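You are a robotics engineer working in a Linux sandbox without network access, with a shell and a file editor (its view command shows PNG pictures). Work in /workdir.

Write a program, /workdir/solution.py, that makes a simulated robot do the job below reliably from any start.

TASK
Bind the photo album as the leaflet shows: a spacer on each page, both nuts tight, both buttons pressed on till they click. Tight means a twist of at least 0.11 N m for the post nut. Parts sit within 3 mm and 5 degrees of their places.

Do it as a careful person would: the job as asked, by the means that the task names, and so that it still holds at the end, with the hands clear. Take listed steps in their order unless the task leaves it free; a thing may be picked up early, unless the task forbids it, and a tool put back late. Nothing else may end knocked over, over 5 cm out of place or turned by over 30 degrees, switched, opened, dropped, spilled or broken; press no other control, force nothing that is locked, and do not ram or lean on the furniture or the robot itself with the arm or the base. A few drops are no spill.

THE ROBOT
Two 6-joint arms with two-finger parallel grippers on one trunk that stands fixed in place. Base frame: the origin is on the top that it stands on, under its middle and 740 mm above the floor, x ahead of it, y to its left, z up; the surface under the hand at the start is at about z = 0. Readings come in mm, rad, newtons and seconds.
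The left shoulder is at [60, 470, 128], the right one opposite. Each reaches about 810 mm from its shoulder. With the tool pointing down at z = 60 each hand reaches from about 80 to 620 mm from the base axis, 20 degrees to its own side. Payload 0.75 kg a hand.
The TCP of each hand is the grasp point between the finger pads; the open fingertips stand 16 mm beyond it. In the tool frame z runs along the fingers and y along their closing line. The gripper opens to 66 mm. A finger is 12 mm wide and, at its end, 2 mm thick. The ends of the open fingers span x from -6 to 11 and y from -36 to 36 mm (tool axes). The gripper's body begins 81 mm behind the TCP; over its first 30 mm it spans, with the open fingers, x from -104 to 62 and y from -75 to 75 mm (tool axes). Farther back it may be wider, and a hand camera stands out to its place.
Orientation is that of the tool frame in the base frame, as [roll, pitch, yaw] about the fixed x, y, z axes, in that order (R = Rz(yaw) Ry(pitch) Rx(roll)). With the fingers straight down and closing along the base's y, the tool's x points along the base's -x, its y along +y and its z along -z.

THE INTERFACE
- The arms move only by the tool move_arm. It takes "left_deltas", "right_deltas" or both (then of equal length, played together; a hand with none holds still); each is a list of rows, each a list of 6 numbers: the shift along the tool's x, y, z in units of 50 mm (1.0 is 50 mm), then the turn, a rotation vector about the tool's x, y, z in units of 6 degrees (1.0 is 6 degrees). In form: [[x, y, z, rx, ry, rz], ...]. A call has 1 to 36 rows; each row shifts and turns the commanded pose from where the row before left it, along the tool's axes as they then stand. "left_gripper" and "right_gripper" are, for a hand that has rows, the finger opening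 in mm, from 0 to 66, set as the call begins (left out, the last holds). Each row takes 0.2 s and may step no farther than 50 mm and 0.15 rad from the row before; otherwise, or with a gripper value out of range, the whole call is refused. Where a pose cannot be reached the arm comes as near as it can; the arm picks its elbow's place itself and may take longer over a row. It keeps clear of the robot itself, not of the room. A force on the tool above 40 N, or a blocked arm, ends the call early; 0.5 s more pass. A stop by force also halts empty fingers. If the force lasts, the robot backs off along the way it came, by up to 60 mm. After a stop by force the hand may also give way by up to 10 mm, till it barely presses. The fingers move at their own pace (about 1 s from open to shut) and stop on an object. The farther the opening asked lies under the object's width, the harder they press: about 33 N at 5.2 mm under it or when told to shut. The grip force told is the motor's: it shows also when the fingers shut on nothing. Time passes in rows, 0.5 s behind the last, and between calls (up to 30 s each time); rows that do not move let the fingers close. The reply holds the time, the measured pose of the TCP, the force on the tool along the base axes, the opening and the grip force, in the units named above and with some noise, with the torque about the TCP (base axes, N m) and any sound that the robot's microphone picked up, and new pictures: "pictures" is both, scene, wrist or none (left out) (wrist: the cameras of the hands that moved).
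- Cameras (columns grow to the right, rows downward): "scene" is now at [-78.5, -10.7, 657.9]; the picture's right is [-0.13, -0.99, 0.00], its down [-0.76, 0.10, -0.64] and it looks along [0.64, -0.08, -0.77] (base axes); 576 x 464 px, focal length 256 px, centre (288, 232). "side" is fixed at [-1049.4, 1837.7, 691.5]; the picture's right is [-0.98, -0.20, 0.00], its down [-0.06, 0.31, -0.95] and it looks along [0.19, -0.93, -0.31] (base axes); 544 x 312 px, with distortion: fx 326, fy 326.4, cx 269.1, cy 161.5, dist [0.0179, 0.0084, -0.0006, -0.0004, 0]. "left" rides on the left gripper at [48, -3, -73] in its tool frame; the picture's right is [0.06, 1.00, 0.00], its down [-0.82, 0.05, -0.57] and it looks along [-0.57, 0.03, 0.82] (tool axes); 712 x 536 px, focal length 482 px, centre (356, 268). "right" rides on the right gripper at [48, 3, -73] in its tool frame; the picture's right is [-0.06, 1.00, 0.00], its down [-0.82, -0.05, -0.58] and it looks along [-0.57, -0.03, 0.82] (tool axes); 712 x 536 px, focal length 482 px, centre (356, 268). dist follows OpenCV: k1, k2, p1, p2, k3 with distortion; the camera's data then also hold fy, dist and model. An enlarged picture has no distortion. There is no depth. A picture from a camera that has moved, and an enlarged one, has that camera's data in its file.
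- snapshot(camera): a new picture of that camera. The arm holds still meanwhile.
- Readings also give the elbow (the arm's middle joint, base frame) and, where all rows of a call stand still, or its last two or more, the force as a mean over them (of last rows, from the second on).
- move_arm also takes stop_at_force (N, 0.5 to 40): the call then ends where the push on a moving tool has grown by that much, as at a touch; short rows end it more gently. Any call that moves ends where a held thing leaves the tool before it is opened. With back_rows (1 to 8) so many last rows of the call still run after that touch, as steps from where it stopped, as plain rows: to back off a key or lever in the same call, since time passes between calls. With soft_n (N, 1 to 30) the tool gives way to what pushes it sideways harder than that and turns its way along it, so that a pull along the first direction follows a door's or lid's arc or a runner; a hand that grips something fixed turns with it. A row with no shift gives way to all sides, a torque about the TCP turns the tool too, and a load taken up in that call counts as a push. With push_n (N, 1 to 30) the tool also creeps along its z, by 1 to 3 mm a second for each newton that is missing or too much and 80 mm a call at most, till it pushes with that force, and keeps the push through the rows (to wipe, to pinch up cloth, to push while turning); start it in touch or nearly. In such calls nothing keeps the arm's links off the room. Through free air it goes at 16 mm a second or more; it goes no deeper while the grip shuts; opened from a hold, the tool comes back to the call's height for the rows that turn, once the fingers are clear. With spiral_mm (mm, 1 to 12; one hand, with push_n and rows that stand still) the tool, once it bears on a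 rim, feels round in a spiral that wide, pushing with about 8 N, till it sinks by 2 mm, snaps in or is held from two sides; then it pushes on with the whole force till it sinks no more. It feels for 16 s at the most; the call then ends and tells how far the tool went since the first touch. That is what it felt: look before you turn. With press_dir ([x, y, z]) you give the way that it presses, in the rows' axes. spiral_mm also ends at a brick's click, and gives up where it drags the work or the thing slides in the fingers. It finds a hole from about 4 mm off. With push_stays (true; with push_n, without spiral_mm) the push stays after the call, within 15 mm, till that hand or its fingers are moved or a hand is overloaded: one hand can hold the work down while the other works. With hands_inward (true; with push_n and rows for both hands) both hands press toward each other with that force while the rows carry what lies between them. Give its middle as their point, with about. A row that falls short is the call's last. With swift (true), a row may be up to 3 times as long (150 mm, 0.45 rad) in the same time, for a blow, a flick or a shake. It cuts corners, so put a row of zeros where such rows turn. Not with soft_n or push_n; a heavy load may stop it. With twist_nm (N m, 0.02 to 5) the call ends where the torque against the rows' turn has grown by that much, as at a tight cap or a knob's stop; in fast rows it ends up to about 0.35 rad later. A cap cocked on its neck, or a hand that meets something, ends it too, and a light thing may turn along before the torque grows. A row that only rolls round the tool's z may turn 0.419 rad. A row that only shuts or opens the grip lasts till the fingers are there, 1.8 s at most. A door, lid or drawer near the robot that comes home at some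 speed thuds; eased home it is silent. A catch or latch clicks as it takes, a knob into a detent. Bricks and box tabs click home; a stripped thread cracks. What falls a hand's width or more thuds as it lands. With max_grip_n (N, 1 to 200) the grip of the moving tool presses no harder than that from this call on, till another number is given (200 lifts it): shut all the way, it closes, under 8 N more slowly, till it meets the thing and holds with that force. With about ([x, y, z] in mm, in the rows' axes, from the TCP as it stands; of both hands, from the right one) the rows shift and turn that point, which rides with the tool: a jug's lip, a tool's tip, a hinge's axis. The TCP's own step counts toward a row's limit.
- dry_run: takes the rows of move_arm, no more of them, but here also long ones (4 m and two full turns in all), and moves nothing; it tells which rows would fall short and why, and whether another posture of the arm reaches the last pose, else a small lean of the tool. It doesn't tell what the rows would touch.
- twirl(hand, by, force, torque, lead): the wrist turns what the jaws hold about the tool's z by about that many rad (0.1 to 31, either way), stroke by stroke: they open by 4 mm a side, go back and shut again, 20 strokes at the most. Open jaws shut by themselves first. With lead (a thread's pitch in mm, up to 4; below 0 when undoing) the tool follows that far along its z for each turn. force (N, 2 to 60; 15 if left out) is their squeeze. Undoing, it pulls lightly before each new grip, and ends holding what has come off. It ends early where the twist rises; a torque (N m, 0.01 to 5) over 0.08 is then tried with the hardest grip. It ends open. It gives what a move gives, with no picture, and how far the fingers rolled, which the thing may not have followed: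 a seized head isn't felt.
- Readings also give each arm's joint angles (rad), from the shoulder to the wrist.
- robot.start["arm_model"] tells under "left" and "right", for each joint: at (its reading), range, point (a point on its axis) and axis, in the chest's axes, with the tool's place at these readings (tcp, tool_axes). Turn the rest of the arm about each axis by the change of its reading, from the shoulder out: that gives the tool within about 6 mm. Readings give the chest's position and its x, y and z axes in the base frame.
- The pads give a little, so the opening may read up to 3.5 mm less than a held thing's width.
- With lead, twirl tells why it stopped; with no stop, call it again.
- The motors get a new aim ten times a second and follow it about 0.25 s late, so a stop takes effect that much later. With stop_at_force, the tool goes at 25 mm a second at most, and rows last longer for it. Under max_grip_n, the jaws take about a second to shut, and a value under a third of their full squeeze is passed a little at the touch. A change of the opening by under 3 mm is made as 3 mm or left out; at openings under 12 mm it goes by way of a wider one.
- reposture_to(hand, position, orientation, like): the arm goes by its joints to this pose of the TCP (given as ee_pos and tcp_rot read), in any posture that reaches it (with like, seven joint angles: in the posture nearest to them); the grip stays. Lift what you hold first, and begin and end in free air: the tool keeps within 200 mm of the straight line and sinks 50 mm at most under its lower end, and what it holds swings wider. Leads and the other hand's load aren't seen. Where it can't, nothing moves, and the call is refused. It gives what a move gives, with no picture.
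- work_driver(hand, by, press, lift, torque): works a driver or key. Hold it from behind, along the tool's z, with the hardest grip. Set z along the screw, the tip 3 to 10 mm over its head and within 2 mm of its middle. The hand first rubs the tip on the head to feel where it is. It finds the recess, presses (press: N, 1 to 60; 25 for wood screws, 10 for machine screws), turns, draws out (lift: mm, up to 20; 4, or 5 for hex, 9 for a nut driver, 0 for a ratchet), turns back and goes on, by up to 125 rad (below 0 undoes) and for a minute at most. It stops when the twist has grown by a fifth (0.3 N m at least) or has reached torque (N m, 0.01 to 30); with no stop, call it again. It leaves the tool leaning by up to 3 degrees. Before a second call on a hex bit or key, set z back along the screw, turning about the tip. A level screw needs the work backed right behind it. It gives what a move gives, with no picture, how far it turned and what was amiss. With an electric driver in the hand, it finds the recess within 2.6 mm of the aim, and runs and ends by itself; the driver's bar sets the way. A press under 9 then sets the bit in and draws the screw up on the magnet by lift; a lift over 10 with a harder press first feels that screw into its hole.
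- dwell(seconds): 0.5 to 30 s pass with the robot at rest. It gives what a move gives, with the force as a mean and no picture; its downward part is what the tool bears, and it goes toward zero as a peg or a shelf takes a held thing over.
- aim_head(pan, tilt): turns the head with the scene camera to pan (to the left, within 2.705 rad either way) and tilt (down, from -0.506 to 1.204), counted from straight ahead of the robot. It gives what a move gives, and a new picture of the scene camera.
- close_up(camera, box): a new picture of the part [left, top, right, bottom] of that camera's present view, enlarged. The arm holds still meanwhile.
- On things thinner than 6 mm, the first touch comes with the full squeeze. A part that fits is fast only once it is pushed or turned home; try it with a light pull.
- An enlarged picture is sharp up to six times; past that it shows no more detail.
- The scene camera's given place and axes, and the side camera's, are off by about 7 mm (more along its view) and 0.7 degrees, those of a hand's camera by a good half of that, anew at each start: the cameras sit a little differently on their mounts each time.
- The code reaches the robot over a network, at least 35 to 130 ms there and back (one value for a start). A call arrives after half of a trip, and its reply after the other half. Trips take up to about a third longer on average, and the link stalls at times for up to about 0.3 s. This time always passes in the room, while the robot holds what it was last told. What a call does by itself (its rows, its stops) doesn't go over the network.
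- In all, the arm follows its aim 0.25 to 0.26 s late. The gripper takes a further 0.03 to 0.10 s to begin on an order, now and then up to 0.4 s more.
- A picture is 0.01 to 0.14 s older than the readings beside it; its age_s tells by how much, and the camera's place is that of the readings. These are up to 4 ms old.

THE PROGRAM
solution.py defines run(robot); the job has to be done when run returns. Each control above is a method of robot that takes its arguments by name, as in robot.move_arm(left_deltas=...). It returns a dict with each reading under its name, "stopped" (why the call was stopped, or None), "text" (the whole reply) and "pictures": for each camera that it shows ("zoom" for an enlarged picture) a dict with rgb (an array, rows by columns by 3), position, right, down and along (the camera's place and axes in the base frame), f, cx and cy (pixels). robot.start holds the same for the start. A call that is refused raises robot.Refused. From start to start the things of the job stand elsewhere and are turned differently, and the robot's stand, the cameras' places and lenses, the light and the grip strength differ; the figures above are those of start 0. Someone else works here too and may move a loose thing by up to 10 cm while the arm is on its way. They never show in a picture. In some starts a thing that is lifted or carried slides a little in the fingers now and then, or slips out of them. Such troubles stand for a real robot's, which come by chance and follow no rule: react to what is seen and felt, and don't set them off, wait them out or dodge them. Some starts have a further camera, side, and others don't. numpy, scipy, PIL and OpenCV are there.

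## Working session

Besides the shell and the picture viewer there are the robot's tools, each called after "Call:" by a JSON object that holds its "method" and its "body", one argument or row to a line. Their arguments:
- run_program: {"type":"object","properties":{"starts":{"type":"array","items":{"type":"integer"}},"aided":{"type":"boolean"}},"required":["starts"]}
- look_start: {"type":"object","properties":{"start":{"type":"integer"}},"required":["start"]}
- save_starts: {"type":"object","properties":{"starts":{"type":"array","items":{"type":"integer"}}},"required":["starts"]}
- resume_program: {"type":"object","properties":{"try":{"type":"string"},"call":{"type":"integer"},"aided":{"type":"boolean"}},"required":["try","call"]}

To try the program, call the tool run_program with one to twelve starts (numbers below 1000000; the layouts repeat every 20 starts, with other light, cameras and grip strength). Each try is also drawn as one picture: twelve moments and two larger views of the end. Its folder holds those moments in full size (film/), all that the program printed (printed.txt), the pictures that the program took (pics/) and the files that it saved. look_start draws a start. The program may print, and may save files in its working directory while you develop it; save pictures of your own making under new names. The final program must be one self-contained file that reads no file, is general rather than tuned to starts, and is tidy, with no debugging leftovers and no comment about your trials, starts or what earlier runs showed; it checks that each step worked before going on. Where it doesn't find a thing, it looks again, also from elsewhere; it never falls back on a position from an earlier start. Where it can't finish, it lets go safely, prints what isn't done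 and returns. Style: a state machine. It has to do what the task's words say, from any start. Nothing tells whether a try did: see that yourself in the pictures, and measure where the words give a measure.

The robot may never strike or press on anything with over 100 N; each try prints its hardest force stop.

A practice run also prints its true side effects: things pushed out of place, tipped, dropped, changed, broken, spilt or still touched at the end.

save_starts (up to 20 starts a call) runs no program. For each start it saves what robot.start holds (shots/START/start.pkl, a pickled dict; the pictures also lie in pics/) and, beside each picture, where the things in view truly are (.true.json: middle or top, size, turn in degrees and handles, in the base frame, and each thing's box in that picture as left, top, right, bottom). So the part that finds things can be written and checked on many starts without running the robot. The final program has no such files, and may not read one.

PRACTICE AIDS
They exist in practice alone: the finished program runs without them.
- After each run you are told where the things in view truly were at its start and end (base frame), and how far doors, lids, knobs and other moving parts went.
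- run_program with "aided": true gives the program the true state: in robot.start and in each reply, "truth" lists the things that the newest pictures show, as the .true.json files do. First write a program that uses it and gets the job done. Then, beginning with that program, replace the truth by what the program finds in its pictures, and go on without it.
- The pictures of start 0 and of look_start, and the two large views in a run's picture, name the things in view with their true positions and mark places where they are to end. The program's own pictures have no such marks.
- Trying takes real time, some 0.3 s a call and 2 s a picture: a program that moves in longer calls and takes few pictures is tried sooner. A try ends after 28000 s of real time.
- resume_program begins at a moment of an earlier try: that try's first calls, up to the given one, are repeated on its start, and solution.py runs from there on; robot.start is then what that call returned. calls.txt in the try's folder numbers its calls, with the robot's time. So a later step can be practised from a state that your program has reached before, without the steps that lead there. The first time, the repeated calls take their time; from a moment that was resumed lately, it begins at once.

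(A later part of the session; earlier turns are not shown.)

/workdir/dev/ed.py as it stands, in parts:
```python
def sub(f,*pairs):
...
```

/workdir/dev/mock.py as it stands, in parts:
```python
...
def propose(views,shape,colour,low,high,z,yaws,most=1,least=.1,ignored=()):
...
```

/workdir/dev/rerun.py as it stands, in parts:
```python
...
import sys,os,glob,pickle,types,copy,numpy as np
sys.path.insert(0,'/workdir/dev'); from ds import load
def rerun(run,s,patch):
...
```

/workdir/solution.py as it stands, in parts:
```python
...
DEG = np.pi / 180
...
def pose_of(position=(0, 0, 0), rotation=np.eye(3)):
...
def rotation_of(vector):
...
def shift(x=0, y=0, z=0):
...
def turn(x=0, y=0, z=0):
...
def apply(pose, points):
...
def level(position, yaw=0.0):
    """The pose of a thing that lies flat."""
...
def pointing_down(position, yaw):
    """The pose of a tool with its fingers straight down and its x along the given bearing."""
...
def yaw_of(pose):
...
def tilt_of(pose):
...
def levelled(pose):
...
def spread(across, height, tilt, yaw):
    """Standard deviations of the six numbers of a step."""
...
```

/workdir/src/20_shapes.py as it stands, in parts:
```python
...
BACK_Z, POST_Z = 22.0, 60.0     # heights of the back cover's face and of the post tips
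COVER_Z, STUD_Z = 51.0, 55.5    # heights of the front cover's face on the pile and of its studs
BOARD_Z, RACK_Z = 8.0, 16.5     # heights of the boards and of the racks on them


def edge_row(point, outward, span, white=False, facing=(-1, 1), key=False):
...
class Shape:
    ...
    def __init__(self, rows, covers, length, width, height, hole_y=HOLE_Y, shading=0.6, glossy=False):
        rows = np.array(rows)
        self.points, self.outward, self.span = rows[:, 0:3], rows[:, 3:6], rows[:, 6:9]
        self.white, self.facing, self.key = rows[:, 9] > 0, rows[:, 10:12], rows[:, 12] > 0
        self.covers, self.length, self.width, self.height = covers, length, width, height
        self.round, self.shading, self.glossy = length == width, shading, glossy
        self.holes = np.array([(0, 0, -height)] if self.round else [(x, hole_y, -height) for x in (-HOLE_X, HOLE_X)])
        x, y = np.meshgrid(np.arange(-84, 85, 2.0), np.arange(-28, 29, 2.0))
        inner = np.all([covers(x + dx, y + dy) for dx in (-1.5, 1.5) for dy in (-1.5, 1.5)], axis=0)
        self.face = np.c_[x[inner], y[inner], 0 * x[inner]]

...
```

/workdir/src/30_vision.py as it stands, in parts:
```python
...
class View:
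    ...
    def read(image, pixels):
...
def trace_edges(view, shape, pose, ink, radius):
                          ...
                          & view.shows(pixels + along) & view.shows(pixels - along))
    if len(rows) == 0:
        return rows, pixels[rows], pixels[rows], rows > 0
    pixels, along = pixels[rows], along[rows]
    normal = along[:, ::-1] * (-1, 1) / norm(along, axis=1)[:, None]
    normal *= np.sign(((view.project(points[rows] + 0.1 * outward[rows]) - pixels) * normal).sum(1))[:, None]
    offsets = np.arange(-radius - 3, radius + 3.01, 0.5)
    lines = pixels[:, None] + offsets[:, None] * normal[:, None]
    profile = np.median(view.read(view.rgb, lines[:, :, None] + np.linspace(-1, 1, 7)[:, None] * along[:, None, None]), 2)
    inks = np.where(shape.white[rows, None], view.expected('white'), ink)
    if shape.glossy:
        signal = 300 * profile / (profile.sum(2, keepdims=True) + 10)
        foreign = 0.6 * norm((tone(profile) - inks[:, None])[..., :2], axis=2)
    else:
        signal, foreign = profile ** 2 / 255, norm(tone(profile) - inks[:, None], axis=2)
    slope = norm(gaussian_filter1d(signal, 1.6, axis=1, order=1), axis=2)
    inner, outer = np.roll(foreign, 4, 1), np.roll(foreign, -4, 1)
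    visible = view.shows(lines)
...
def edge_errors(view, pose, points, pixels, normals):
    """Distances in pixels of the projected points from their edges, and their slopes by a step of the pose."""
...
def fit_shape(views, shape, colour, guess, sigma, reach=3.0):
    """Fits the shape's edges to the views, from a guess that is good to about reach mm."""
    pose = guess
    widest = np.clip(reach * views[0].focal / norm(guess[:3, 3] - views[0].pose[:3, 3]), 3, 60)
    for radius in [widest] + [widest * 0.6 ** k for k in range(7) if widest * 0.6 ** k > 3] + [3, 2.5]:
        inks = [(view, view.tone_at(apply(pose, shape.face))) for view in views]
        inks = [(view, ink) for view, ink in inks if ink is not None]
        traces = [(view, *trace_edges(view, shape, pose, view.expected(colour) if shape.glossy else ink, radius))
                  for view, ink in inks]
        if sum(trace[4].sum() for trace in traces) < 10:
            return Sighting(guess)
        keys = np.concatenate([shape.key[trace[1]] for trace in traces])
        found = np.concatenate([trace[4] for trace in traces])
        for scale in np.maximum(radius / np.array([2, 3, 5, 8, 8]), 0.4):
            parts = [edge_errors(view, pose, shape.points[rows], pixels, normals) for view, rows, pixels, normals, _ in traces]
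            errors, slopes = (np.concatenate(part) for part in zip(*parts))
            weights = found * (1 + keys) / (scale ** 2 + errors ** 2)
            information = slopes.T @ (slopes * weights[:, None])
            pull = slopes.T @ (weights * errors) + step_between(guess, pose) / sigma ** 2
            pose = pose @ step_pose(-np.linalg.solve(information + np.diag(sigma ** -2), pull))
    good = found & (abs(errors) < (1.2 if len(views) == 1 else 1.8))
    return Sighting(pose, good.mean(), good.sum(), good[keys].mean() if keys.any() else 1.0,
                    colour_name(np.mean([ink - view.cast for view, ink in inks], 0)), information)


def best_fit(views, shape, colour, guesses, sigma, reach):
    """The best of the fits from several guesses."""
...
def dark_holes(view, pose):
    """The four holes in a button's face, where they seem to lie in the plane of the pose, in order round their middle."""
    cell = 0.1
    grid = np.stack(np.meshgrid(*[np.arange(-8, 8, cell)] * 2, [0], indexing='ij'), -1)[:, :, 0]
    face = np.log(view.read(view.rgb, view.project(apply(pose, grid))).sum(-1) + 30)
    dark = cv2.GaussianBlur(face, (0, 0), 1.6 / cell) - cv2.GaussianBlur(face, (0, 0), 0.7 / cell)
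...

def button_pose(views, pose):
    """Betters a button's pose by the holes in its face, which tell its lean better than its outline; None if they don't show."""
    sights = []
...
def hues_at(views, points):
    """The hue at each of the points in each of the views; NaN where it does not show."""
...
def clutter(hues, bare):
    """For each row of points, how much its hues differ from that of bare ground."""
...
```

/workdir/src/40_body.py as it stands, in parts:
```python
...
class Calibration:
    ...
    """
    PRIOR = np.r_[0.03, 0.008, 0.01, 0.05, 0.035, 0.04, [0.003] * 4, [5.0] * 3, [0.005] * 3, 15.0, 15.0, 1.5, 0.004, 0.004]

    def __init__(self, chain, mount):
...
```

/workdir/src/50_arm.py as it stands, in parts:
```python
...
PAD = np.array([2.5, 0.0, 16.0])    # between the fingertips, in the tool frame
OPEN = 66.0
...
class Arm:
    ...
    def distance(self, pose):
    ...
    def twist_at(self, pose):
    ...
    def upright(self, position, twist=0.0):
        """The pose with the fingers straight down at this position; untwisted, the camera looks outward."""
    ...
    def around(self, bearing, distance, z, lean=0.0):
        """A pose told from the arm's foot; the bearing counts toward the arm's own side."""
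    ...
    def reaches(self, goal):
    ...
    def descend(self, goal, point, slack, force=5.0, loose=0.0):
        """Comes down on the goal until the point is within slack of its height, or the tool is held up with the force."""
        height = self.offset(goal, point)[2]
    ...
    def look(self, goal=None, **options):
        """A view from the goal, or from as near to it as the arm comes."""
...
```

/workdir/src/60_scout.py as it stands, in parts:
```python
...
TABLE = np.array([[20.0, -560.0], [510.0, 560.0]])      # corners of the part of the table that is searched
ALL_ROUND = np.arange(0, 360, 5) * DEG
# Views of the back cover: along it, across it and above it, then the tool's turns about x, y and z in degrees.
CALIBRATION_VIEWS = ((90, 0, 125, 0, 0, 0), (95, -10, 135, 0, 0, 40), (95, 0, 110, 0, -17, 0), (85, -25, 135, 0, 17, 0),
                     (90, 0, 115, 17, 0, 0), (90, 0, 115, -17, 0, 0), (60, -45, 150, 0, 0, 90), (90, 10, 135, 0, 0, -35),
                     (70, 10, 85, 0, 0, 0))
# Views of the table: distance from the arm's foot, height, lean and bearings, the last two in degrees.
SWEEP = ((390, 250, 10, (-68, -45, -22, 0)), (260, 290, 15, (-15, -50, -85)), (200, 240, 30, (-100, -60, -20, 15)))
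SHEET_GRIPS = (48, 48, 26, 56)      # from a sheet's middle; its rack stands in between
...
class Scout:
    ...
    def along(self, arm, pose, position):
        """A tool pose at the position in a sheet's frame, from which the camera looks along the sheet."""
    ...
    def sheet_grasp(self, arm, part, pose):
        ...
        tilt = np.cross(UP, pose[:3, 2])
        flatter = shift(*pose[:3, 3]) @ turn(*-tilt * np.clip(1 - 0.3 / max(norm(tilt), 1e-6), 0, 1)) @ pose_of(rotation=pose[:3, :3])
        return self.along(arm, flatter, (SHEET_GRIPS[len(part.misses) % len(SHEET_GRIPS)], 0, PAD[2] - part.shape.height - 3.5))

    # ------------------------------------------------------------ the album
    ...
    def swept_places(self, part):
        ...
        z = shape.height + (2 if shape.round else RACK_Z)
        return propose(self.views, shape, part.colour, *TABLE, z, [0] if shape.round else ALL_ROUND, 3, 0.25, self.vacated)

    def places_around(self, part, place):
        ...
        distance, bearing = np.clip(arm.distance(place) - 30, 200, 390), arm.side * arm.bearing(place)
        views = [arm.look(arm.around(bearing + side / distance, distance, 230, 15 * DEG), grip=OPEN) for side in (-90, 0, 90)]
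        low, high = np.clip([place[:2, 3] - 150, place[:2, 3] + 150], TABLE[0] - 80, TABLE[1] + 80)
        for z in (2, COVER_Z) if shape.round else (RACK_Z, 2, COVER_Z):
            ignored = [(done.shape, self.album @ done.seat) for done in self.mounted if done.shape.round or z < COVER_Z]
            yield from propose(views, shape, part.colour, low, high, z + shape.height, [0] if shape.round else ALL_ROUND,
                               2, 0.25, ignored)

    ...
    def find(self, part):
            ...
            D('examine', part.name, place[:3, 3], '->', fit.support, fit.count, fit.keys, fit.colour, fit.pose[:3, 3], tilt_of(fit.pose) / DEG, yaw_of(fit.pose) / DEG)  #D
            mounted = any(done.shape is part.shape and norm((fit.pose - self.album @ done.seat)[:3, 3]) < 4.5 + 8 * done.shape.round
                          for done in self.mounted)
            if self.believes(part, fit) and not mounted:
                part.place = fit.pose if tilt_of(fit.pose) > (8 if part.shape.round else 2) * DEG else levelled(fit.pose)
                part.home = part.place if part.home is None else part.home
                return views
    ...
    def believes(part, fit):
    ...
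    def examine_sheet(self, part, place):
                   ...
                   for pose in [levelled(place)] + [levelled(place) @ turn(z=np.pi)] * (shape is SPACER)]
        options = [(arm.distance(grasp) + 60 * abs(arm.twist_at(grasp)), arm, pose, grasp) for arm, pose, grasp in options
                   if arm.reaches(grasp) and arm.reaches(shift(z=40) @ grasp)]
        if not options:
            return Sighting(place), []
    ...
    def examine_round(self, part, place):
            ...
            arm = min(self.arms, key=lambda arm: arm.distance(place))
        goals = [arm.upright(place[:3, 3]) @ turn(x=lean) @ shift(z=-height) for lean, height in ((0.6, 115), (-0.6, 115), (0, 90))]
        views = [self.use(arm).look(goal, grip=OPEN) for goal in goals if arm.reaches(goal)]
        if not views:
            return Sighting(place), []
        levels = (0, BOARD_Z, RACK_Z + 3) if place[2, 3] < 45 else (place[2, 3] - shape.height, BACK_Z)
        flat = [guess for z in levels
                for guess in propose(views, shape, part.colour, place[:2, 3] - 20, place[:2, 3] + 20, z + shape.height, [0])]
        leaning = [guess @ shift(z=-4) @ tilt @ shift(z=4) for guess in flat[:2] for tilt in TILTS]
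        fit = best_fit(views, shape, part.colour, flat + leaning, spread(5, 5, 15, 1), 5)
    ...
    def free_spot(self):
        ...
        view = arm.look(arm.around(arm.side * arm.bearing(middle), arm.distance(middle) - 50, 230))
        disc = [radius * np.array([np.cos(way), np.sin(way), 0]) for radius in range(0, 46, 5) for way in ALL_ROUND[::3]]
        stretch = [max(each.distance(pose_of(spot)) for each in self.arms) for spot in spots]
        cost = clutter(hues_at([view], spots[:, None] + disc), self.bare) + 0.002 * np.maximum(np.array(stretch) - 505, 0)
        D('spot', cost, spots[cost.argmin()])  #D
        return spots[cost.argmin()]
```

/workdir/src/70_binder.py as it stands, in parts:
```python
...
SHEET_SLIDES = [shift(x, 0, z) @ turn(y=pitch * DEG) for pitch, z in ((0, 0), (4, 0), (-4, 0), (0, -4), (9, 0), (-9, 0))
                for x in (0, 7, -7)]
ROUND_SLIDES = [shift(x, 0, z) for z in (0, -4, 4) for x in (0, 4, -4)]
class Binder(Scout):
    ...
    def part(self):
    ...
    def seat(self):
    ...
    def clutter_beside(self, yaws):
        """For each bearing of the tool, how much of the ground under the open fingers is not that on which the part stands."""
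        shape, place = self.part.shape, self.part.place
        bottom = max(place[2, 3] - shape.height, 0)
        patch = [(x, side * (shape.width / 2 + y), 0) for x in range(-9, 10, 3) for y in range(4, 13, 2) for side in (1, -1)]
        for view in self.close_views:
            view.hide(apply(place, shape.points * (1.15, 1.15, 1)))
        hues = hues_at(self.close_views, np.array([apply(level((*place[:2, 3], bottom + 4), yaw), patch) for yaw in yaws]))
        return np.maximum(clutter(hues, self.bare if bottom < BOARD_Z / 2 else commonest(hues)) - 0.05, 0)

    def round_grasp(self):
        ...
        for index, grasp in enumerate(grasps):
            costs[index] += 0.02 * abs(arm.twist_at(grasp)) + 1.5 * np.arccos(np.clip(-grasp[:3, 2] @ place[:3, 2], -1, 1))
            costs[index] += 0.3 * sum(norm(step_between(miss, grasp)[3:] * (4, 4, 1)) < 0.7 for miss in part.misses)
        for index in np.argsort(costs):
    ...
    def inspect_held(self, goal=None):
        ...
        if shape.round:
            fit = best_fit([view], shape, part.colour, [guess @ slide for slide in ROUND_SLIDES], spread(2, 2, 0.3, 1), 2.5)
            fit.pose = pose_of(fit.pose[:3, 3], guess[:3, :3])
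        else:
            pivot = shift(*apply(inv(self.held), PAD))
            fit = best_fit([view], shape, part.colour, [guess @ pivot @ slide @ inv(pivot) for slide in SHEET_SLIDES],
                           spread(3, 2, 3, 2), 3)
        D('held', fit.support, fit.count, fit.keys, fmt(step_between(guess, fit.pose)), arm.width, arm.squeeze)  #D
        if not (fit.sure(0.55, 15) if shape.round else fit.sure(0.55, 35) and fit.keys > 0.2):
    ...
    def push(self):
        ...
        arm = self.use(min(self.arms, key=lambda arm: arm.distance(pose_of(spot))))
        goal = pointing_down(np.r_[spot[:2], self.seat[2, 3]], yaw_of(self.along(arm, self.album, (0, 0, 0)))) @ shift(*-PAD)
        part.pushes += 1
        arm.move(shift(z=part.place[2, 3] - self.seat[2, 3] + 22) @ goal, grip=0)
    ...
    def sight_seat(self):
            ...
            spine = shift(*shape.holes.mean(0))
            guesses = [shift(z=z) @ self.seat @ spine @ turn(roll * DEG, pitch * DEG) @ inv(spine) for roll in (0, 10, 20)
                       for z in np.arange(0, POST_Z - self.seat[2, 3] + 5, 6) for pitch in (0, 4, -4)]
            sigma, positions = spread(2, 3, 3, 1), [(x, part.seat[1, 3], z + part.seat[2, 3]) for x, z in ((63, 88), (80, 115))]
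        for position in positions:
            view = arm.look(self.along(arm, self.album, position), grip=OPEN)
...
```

```bash
cd /workdir && export OMP_NUM_THREADS=1 && cat > /tmp/e3.py <<'E'
import sys; sys.path.insert(0,'/workdir/dev')
from ed import sub
sub('30_vision.py',
'''    profile = np.median(view.read(view.rgb, lines[:, :, None] + np.linspace(-1, 1, 7)[:, None] * along[:, None, None]), 2)
''','''    strips = lines[:, :, None] + np.linspace(-1, 1, 7)[:, None] * along[:, None, None]
    profile = np.median(view.read(view.rgb, strips), 2)
''',
'''            parts = [edge_errors(view, pose, shape.points[rows], pixels, normals) for view, rows, pixels, normals, _ in traces]
''','''            parts = [edge_errors(view, pose, shape.points[rows], pixels, normals)
                     for view, rows, pixels, normals, _ in traces]
''',
'''"""The four holes in a button's face, where they seem to lie in the plane of the pose, in order round their middle."""''',
'''"""Where the four holes of a button seem to lie in the plane of the pose, in order round their middle."""''',
'''"""Betters a button's pose by the holes in its face, which tell its lean better than its outline; None if they don't show."""''',
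'''"""A button's pose from its holes, which tell its lean better than its outline; None if they do not show."""''')
sub('40_body.py','''[0.003] * 4, [5.0] * 3, [0.005] * 3, 15.0, 15.0, 1.5, 0.004, 0.004]''','''[0.003] * 4,
                  [5.0] * 3, [0.005] * 3, 15.0, 15.0, 1.5, 0.004, 0.004]''')
sub('50_arm.py','''"""Comes down on the goal until the point is within slack of its height, or the tool is held up with the force."""''',
'''"""Comes down on the goal until the point is within slack of its height, or is held up with the force."""''')
sub('60_scout.py',
'''CALIBRATION_VIEWS = ((90, 0, 125, 0, 0, 0), (95, -10, 135, 0, 0, 40), (95, 0, 110, 0, -17, 0), (85, -25, 135, 0, 17, 0),
                     (90, 0, 115, 17, 0, 0), (90, 0, 115, -17, 0, 0), (60, -45, 150, 0, 0, 90), (90, 10, 135, 0, 0, -35),
                     (70, 10, 85, 0, 0, 0))
''','''CALIBRATION_VIEWS = ((90, 0, 125, 0, 0, 0), (95, -10, 135, 0, 0, 40), (95, 0, 110, 0, -17, 0),
                     (85, -25, 135, 0, 17, 0), (90, 0, 115, 17, 0, 0), (90, 0, 115, -17, 0, 0),
                     (60, -45, 150, 0, 0, 90), (90, 10, 135, 0, 0, -35), (70, 10, 85, 0, 0, 0))
''',
'''        flatter = shift(*pose[:3, 3]) @ turn(*-tilt * np.clip(1 - 0.3 / max(norm(tilt), 1e-6), 0, 1)) @ pose_of(rotation=pose[:3, :3])
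        return self.along(arm, flatter, (SHEET_GRIPS[len(part.misses) % len(SHEET_GRIPS)], 0, PAD[2] - part.shape.height - 3.5))
''','''        excess = tilt * np.clip(1 - 0.3 / max(norm(tilt), 1e-6), 0, 1)
        flatter = pose_of(pose[:3, 3], rotation_of(-excess) @ pose[:3, :3])
        x = SHEET_GRIPS[len(part.misses) % len(SHEET_GRIPS)]
        return self.along(arm, flatter, (x, 0, PAD[2] - part.shape.height - 3.5))
''',
'''        return propose(self.views, shape, part.colour, *TABLE, z, [0] if shape.round else ALL_ROUND, 3, 0.25, self.vacated)
''','''        return propose(self.views, shape, part.colour, *TABLE, z, shape.yaws, 3, 0.25, self.vacated)
''',
'''        views = [arm.look(arm.around(bearing + side / distance, distance, 230, 15 * DEG), grip=OPEN) for side in (-90, 0, 90)]
''','''        views = [arm.look(arm.around(bearing + side / distance, distance, 230, 15 * DEG), grip=OPEN)
                 for side in (-90, 0, 90)]
''',
'''z + shape.height, [0] if shape.round else ALL_ROUND,
                               2, 0.25, ignored)''','''z + shape.height, shape.yaws, 2, 0.25, ignored)''',
'''            mounted = any(done.shape is part.shape and norm((fit.pose - self.album @ done.seat)[:3, 3]) < 4.5 + 8 * done.shape.round
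                          for done in self.mounted)
            if self.believes(part, fit) and not mounted:
                part.place = fit.pose if tilt_of(fit.pose) > (8 if part.shape.round else 2) * DEG else levelled(fit.pose)
''','''            taken = [self.album @ done.seat for done in self.mounted if done.shape is part.shape]
            mounted = any(norm((fit.pose - seat)[:3, 3]) < (12.5 if part.shape.round else 4.5) for seat in taken)
            if self.believes(part, fit) and not mounted:
                leans = tilt_of(fit.pose) > (8 if part.shape.round else 2) * DEG
                part.place = fit.pose if leans else levelled(fit.pose)
''',
'''        options = [(arm.distance(grasp) + 60 * abs(arm.twist_at(grasp)), arm, pose, grasp) for arm, pose, grasp in options
                   if arm.reaches(grasp) and arm.reaches(shift(z=40) @ grasp)]
''','''        options = [(arm.distance(grasp) + 60 * abs(arm.twist_at(grasp)), arm, pose, grasp)
                   for arm, pose, grasp in options if arm.reaches(grasp) and arm.reaches(shift(z=40) @ grasp)]
''',
'''        goals = [arm.upright(place[:3, 3]) @ turn(x=lean) @ shift(z=-height) for lean, height in ((0.6, 115), (-0.6, 115), (0, 90))]
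''','''        goals = [arm.upright(place[:3, 3]) @ turn(x=lean) @ shift(z=-height)
                 for lean, height in ((0.6, 115), (-0.6, 115), (0, 90))]
''',
'''        flat = [guess for z in levels
                for guess in propose(views, shape, part.colour, place[:2, 3] - 20, place[:2, 3] + 20, z + shape.height, [0])]
''','''        low, high = place[:2, 3] - 20, place[:2, 3] + 20
        flat = [guess for z in levels for guess in propose(views, shape, part.colour, low, high, z + shape.height, [0])]
''',
'''        disc = [radius * np.array([np.cos(way), np.sin(way), 0]) for radius in range(0, 46, 5) for way in ALL_ROUND[::3]]
        stretch = [max(each.distance(pose_of(spot)) for each in self.arms) for spot in spots]
        cost = clutter(hues_at([view], spots[:, None] + disc), self.bare) + 0.002 * np.maximum(np.array(stretch) - 505, 0)
''','''        disc = [(radius * np.cos(way), radius * np.sin(way), 0) for radius in range(0, 46, 5) for way in ALL_ROUND[::3]]
        stretch = np.array([max(each.distance(pose_of(spot)) for each in self.arms) for spot in spots])
        cost = clutter(hues_at([view], spots[:, None] + disc), self.bare) + 0.002 * np.maximum(stretch - 505, 0)
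''',
'''ALL_ROUND = np.arange(0, 360, 5) * DEG
''','')
sub('20_shapes.py','''BOARD_Z, RACK_Z = 8.0, 16.5     # heights of the boards and of the racks on them
''','''BOARD_Z, RACK_Z = 8.0, 16.5     # heights of the boards and of the racks on them
ALL_ROUND = np.arange(0, 360, 5) * DEG
''',
'''        self.holes = np.array([(0, 0, -height)] if self.round''','''        self.yaws = [0.0] if self.round else ALL_ROUND
        self.holes = np.array([(0, 0, -height)] if self.round''')
sub('70_binder.py',
'''"""For each bearing of the tool, how much of the ground under the open fingers is not that on which the part stands."""''',
'''"""For each yaw of the tool, how much the ground under the open fingers differs from that under the part."""''',
'''        patch = [(x, side * (shape.width / 2 + y), 0) for x in range(-9, 10, 3) for y in range(4, 13, 2) for side in (1, -1)]
''','''        patch = [(x, side * (shape.width / 2 + y), 4)
                 for x in range(-9, 10, 3) for y in range(4, 13, 2) for side in (1, -1)]
''',
'''        hues = hues_at(self.close_views, np.array([apply(level((*place[:2, 3], bottom + 4), yaw), patch) for yaw in yaws]))
''','''        hues = hues_at(self.close_views, np.array([apply(level((*place[:2, 3], bottom), yaw), patch) for yaw in yaws]))
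''',
'''            costs[index] += 0.02 * abs(arm.twist_at(grasp)) + 1.5 * np.arccos(np.clip(-grasp[:3, 2] @ place[:3, 2], -1, 1))
''','''            costs[index] += 0.02 * abs(arm.twist_at(grasp)) + 1.5 * (np.pi - tilt_of(inv(place) @ grasp))
''',
'''            fit = best_fit([view], shape, part.colour, [guess @ slide for slide in ROUND_SLIDES], spread(2, 2, 0.3, 1), 2.5)
''','''            guesses = [guess @ slide for slide in ROUND_SLIDES]
            fit = best_fit([view], shape, part.colour, guesses, spread(2, 2, 0.3, 1), 2.5)
''',
'''            fit = best_fit([view], shape, part.colour, [guess @ pivot @ slide @ inv(pivot) for slide in SHEET_SLIDES],
                           spread(3, 2, 3, 2), 3)
''','''            guesses = [guess @ pivot @ slide @ inv(pivot) for slide in SHEET_SLIDES]
            fit = best_fit([view], shape, part.colour, guesses, spread(3, 2, 3, 2), 3)
''',
'''        goal = pointing_down(np.r_[spot[:2], self.seat[2, 3]], yaw_of(self.along(arm, self.album, (0, 0, 0)))) @ shift(*-PAD)
''','''        yaw = yaw_of(self.along(arm, self.album, (0, 0, 0)))
        goal = pointing_down(np.r_[spot[:2], self.seat[2, 3]], yaw) @ shift(*-PAD)
''',
'''            guesses = [shift(z=z) @ self.seat @ spine @ turn(roll * DEG, pitch * DEG) @ inv(spine) for roll in (0, 10, 20)
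                       for z in np.arange(0, POST_Z - self.seat[2, 3] + 5, 6) for pitch in (0, 4, -4)]
            sigma, positions = spread(2, 3, 3, 1), [(x, part.seat[1, 3], z + part.seat[2, 3]) for x, z in ((63, 88), (80, 115))]
''','''            heights, sigma = np.arange(0, POST_Z - self.seat[2, 3] + 5, 6), spread(2, 3, 3, 1)
            guesses = [shift(z=z) @ self.seat @ spine @ turn(roll * DEG, pitch * DEG) @ inv(spine)
                       for roll in (0, 10, 20) for z in heights for pitch in (0, 4, -4)]
            positions = [(x, part.seat[1, 3], z + part.seat[2, 3]) for x, z in ((63, 88), (80, 115))]
''')
E
python3 /tmp/e3.py && awk 'length>120{print FILENAME": "FNR": "length": "$0}' src/* | grep -v "#D$"; dev/build.sh && for p in 0.02 0.1; do timeout 280 python3 dev/mock.py $p | tail -4; done; cp solution.py bak/sol_027.py
```

```text
1546 solution.py
the left nut, tighten: it is not tight yet
the left nut, tighten: it is not tight yet
The album is bound.
678 964.0000000000578
the right nut, pick: it is no longer there
the red button, pick: it has left the fingers
The album is bound.
588 816.2000000000344
```

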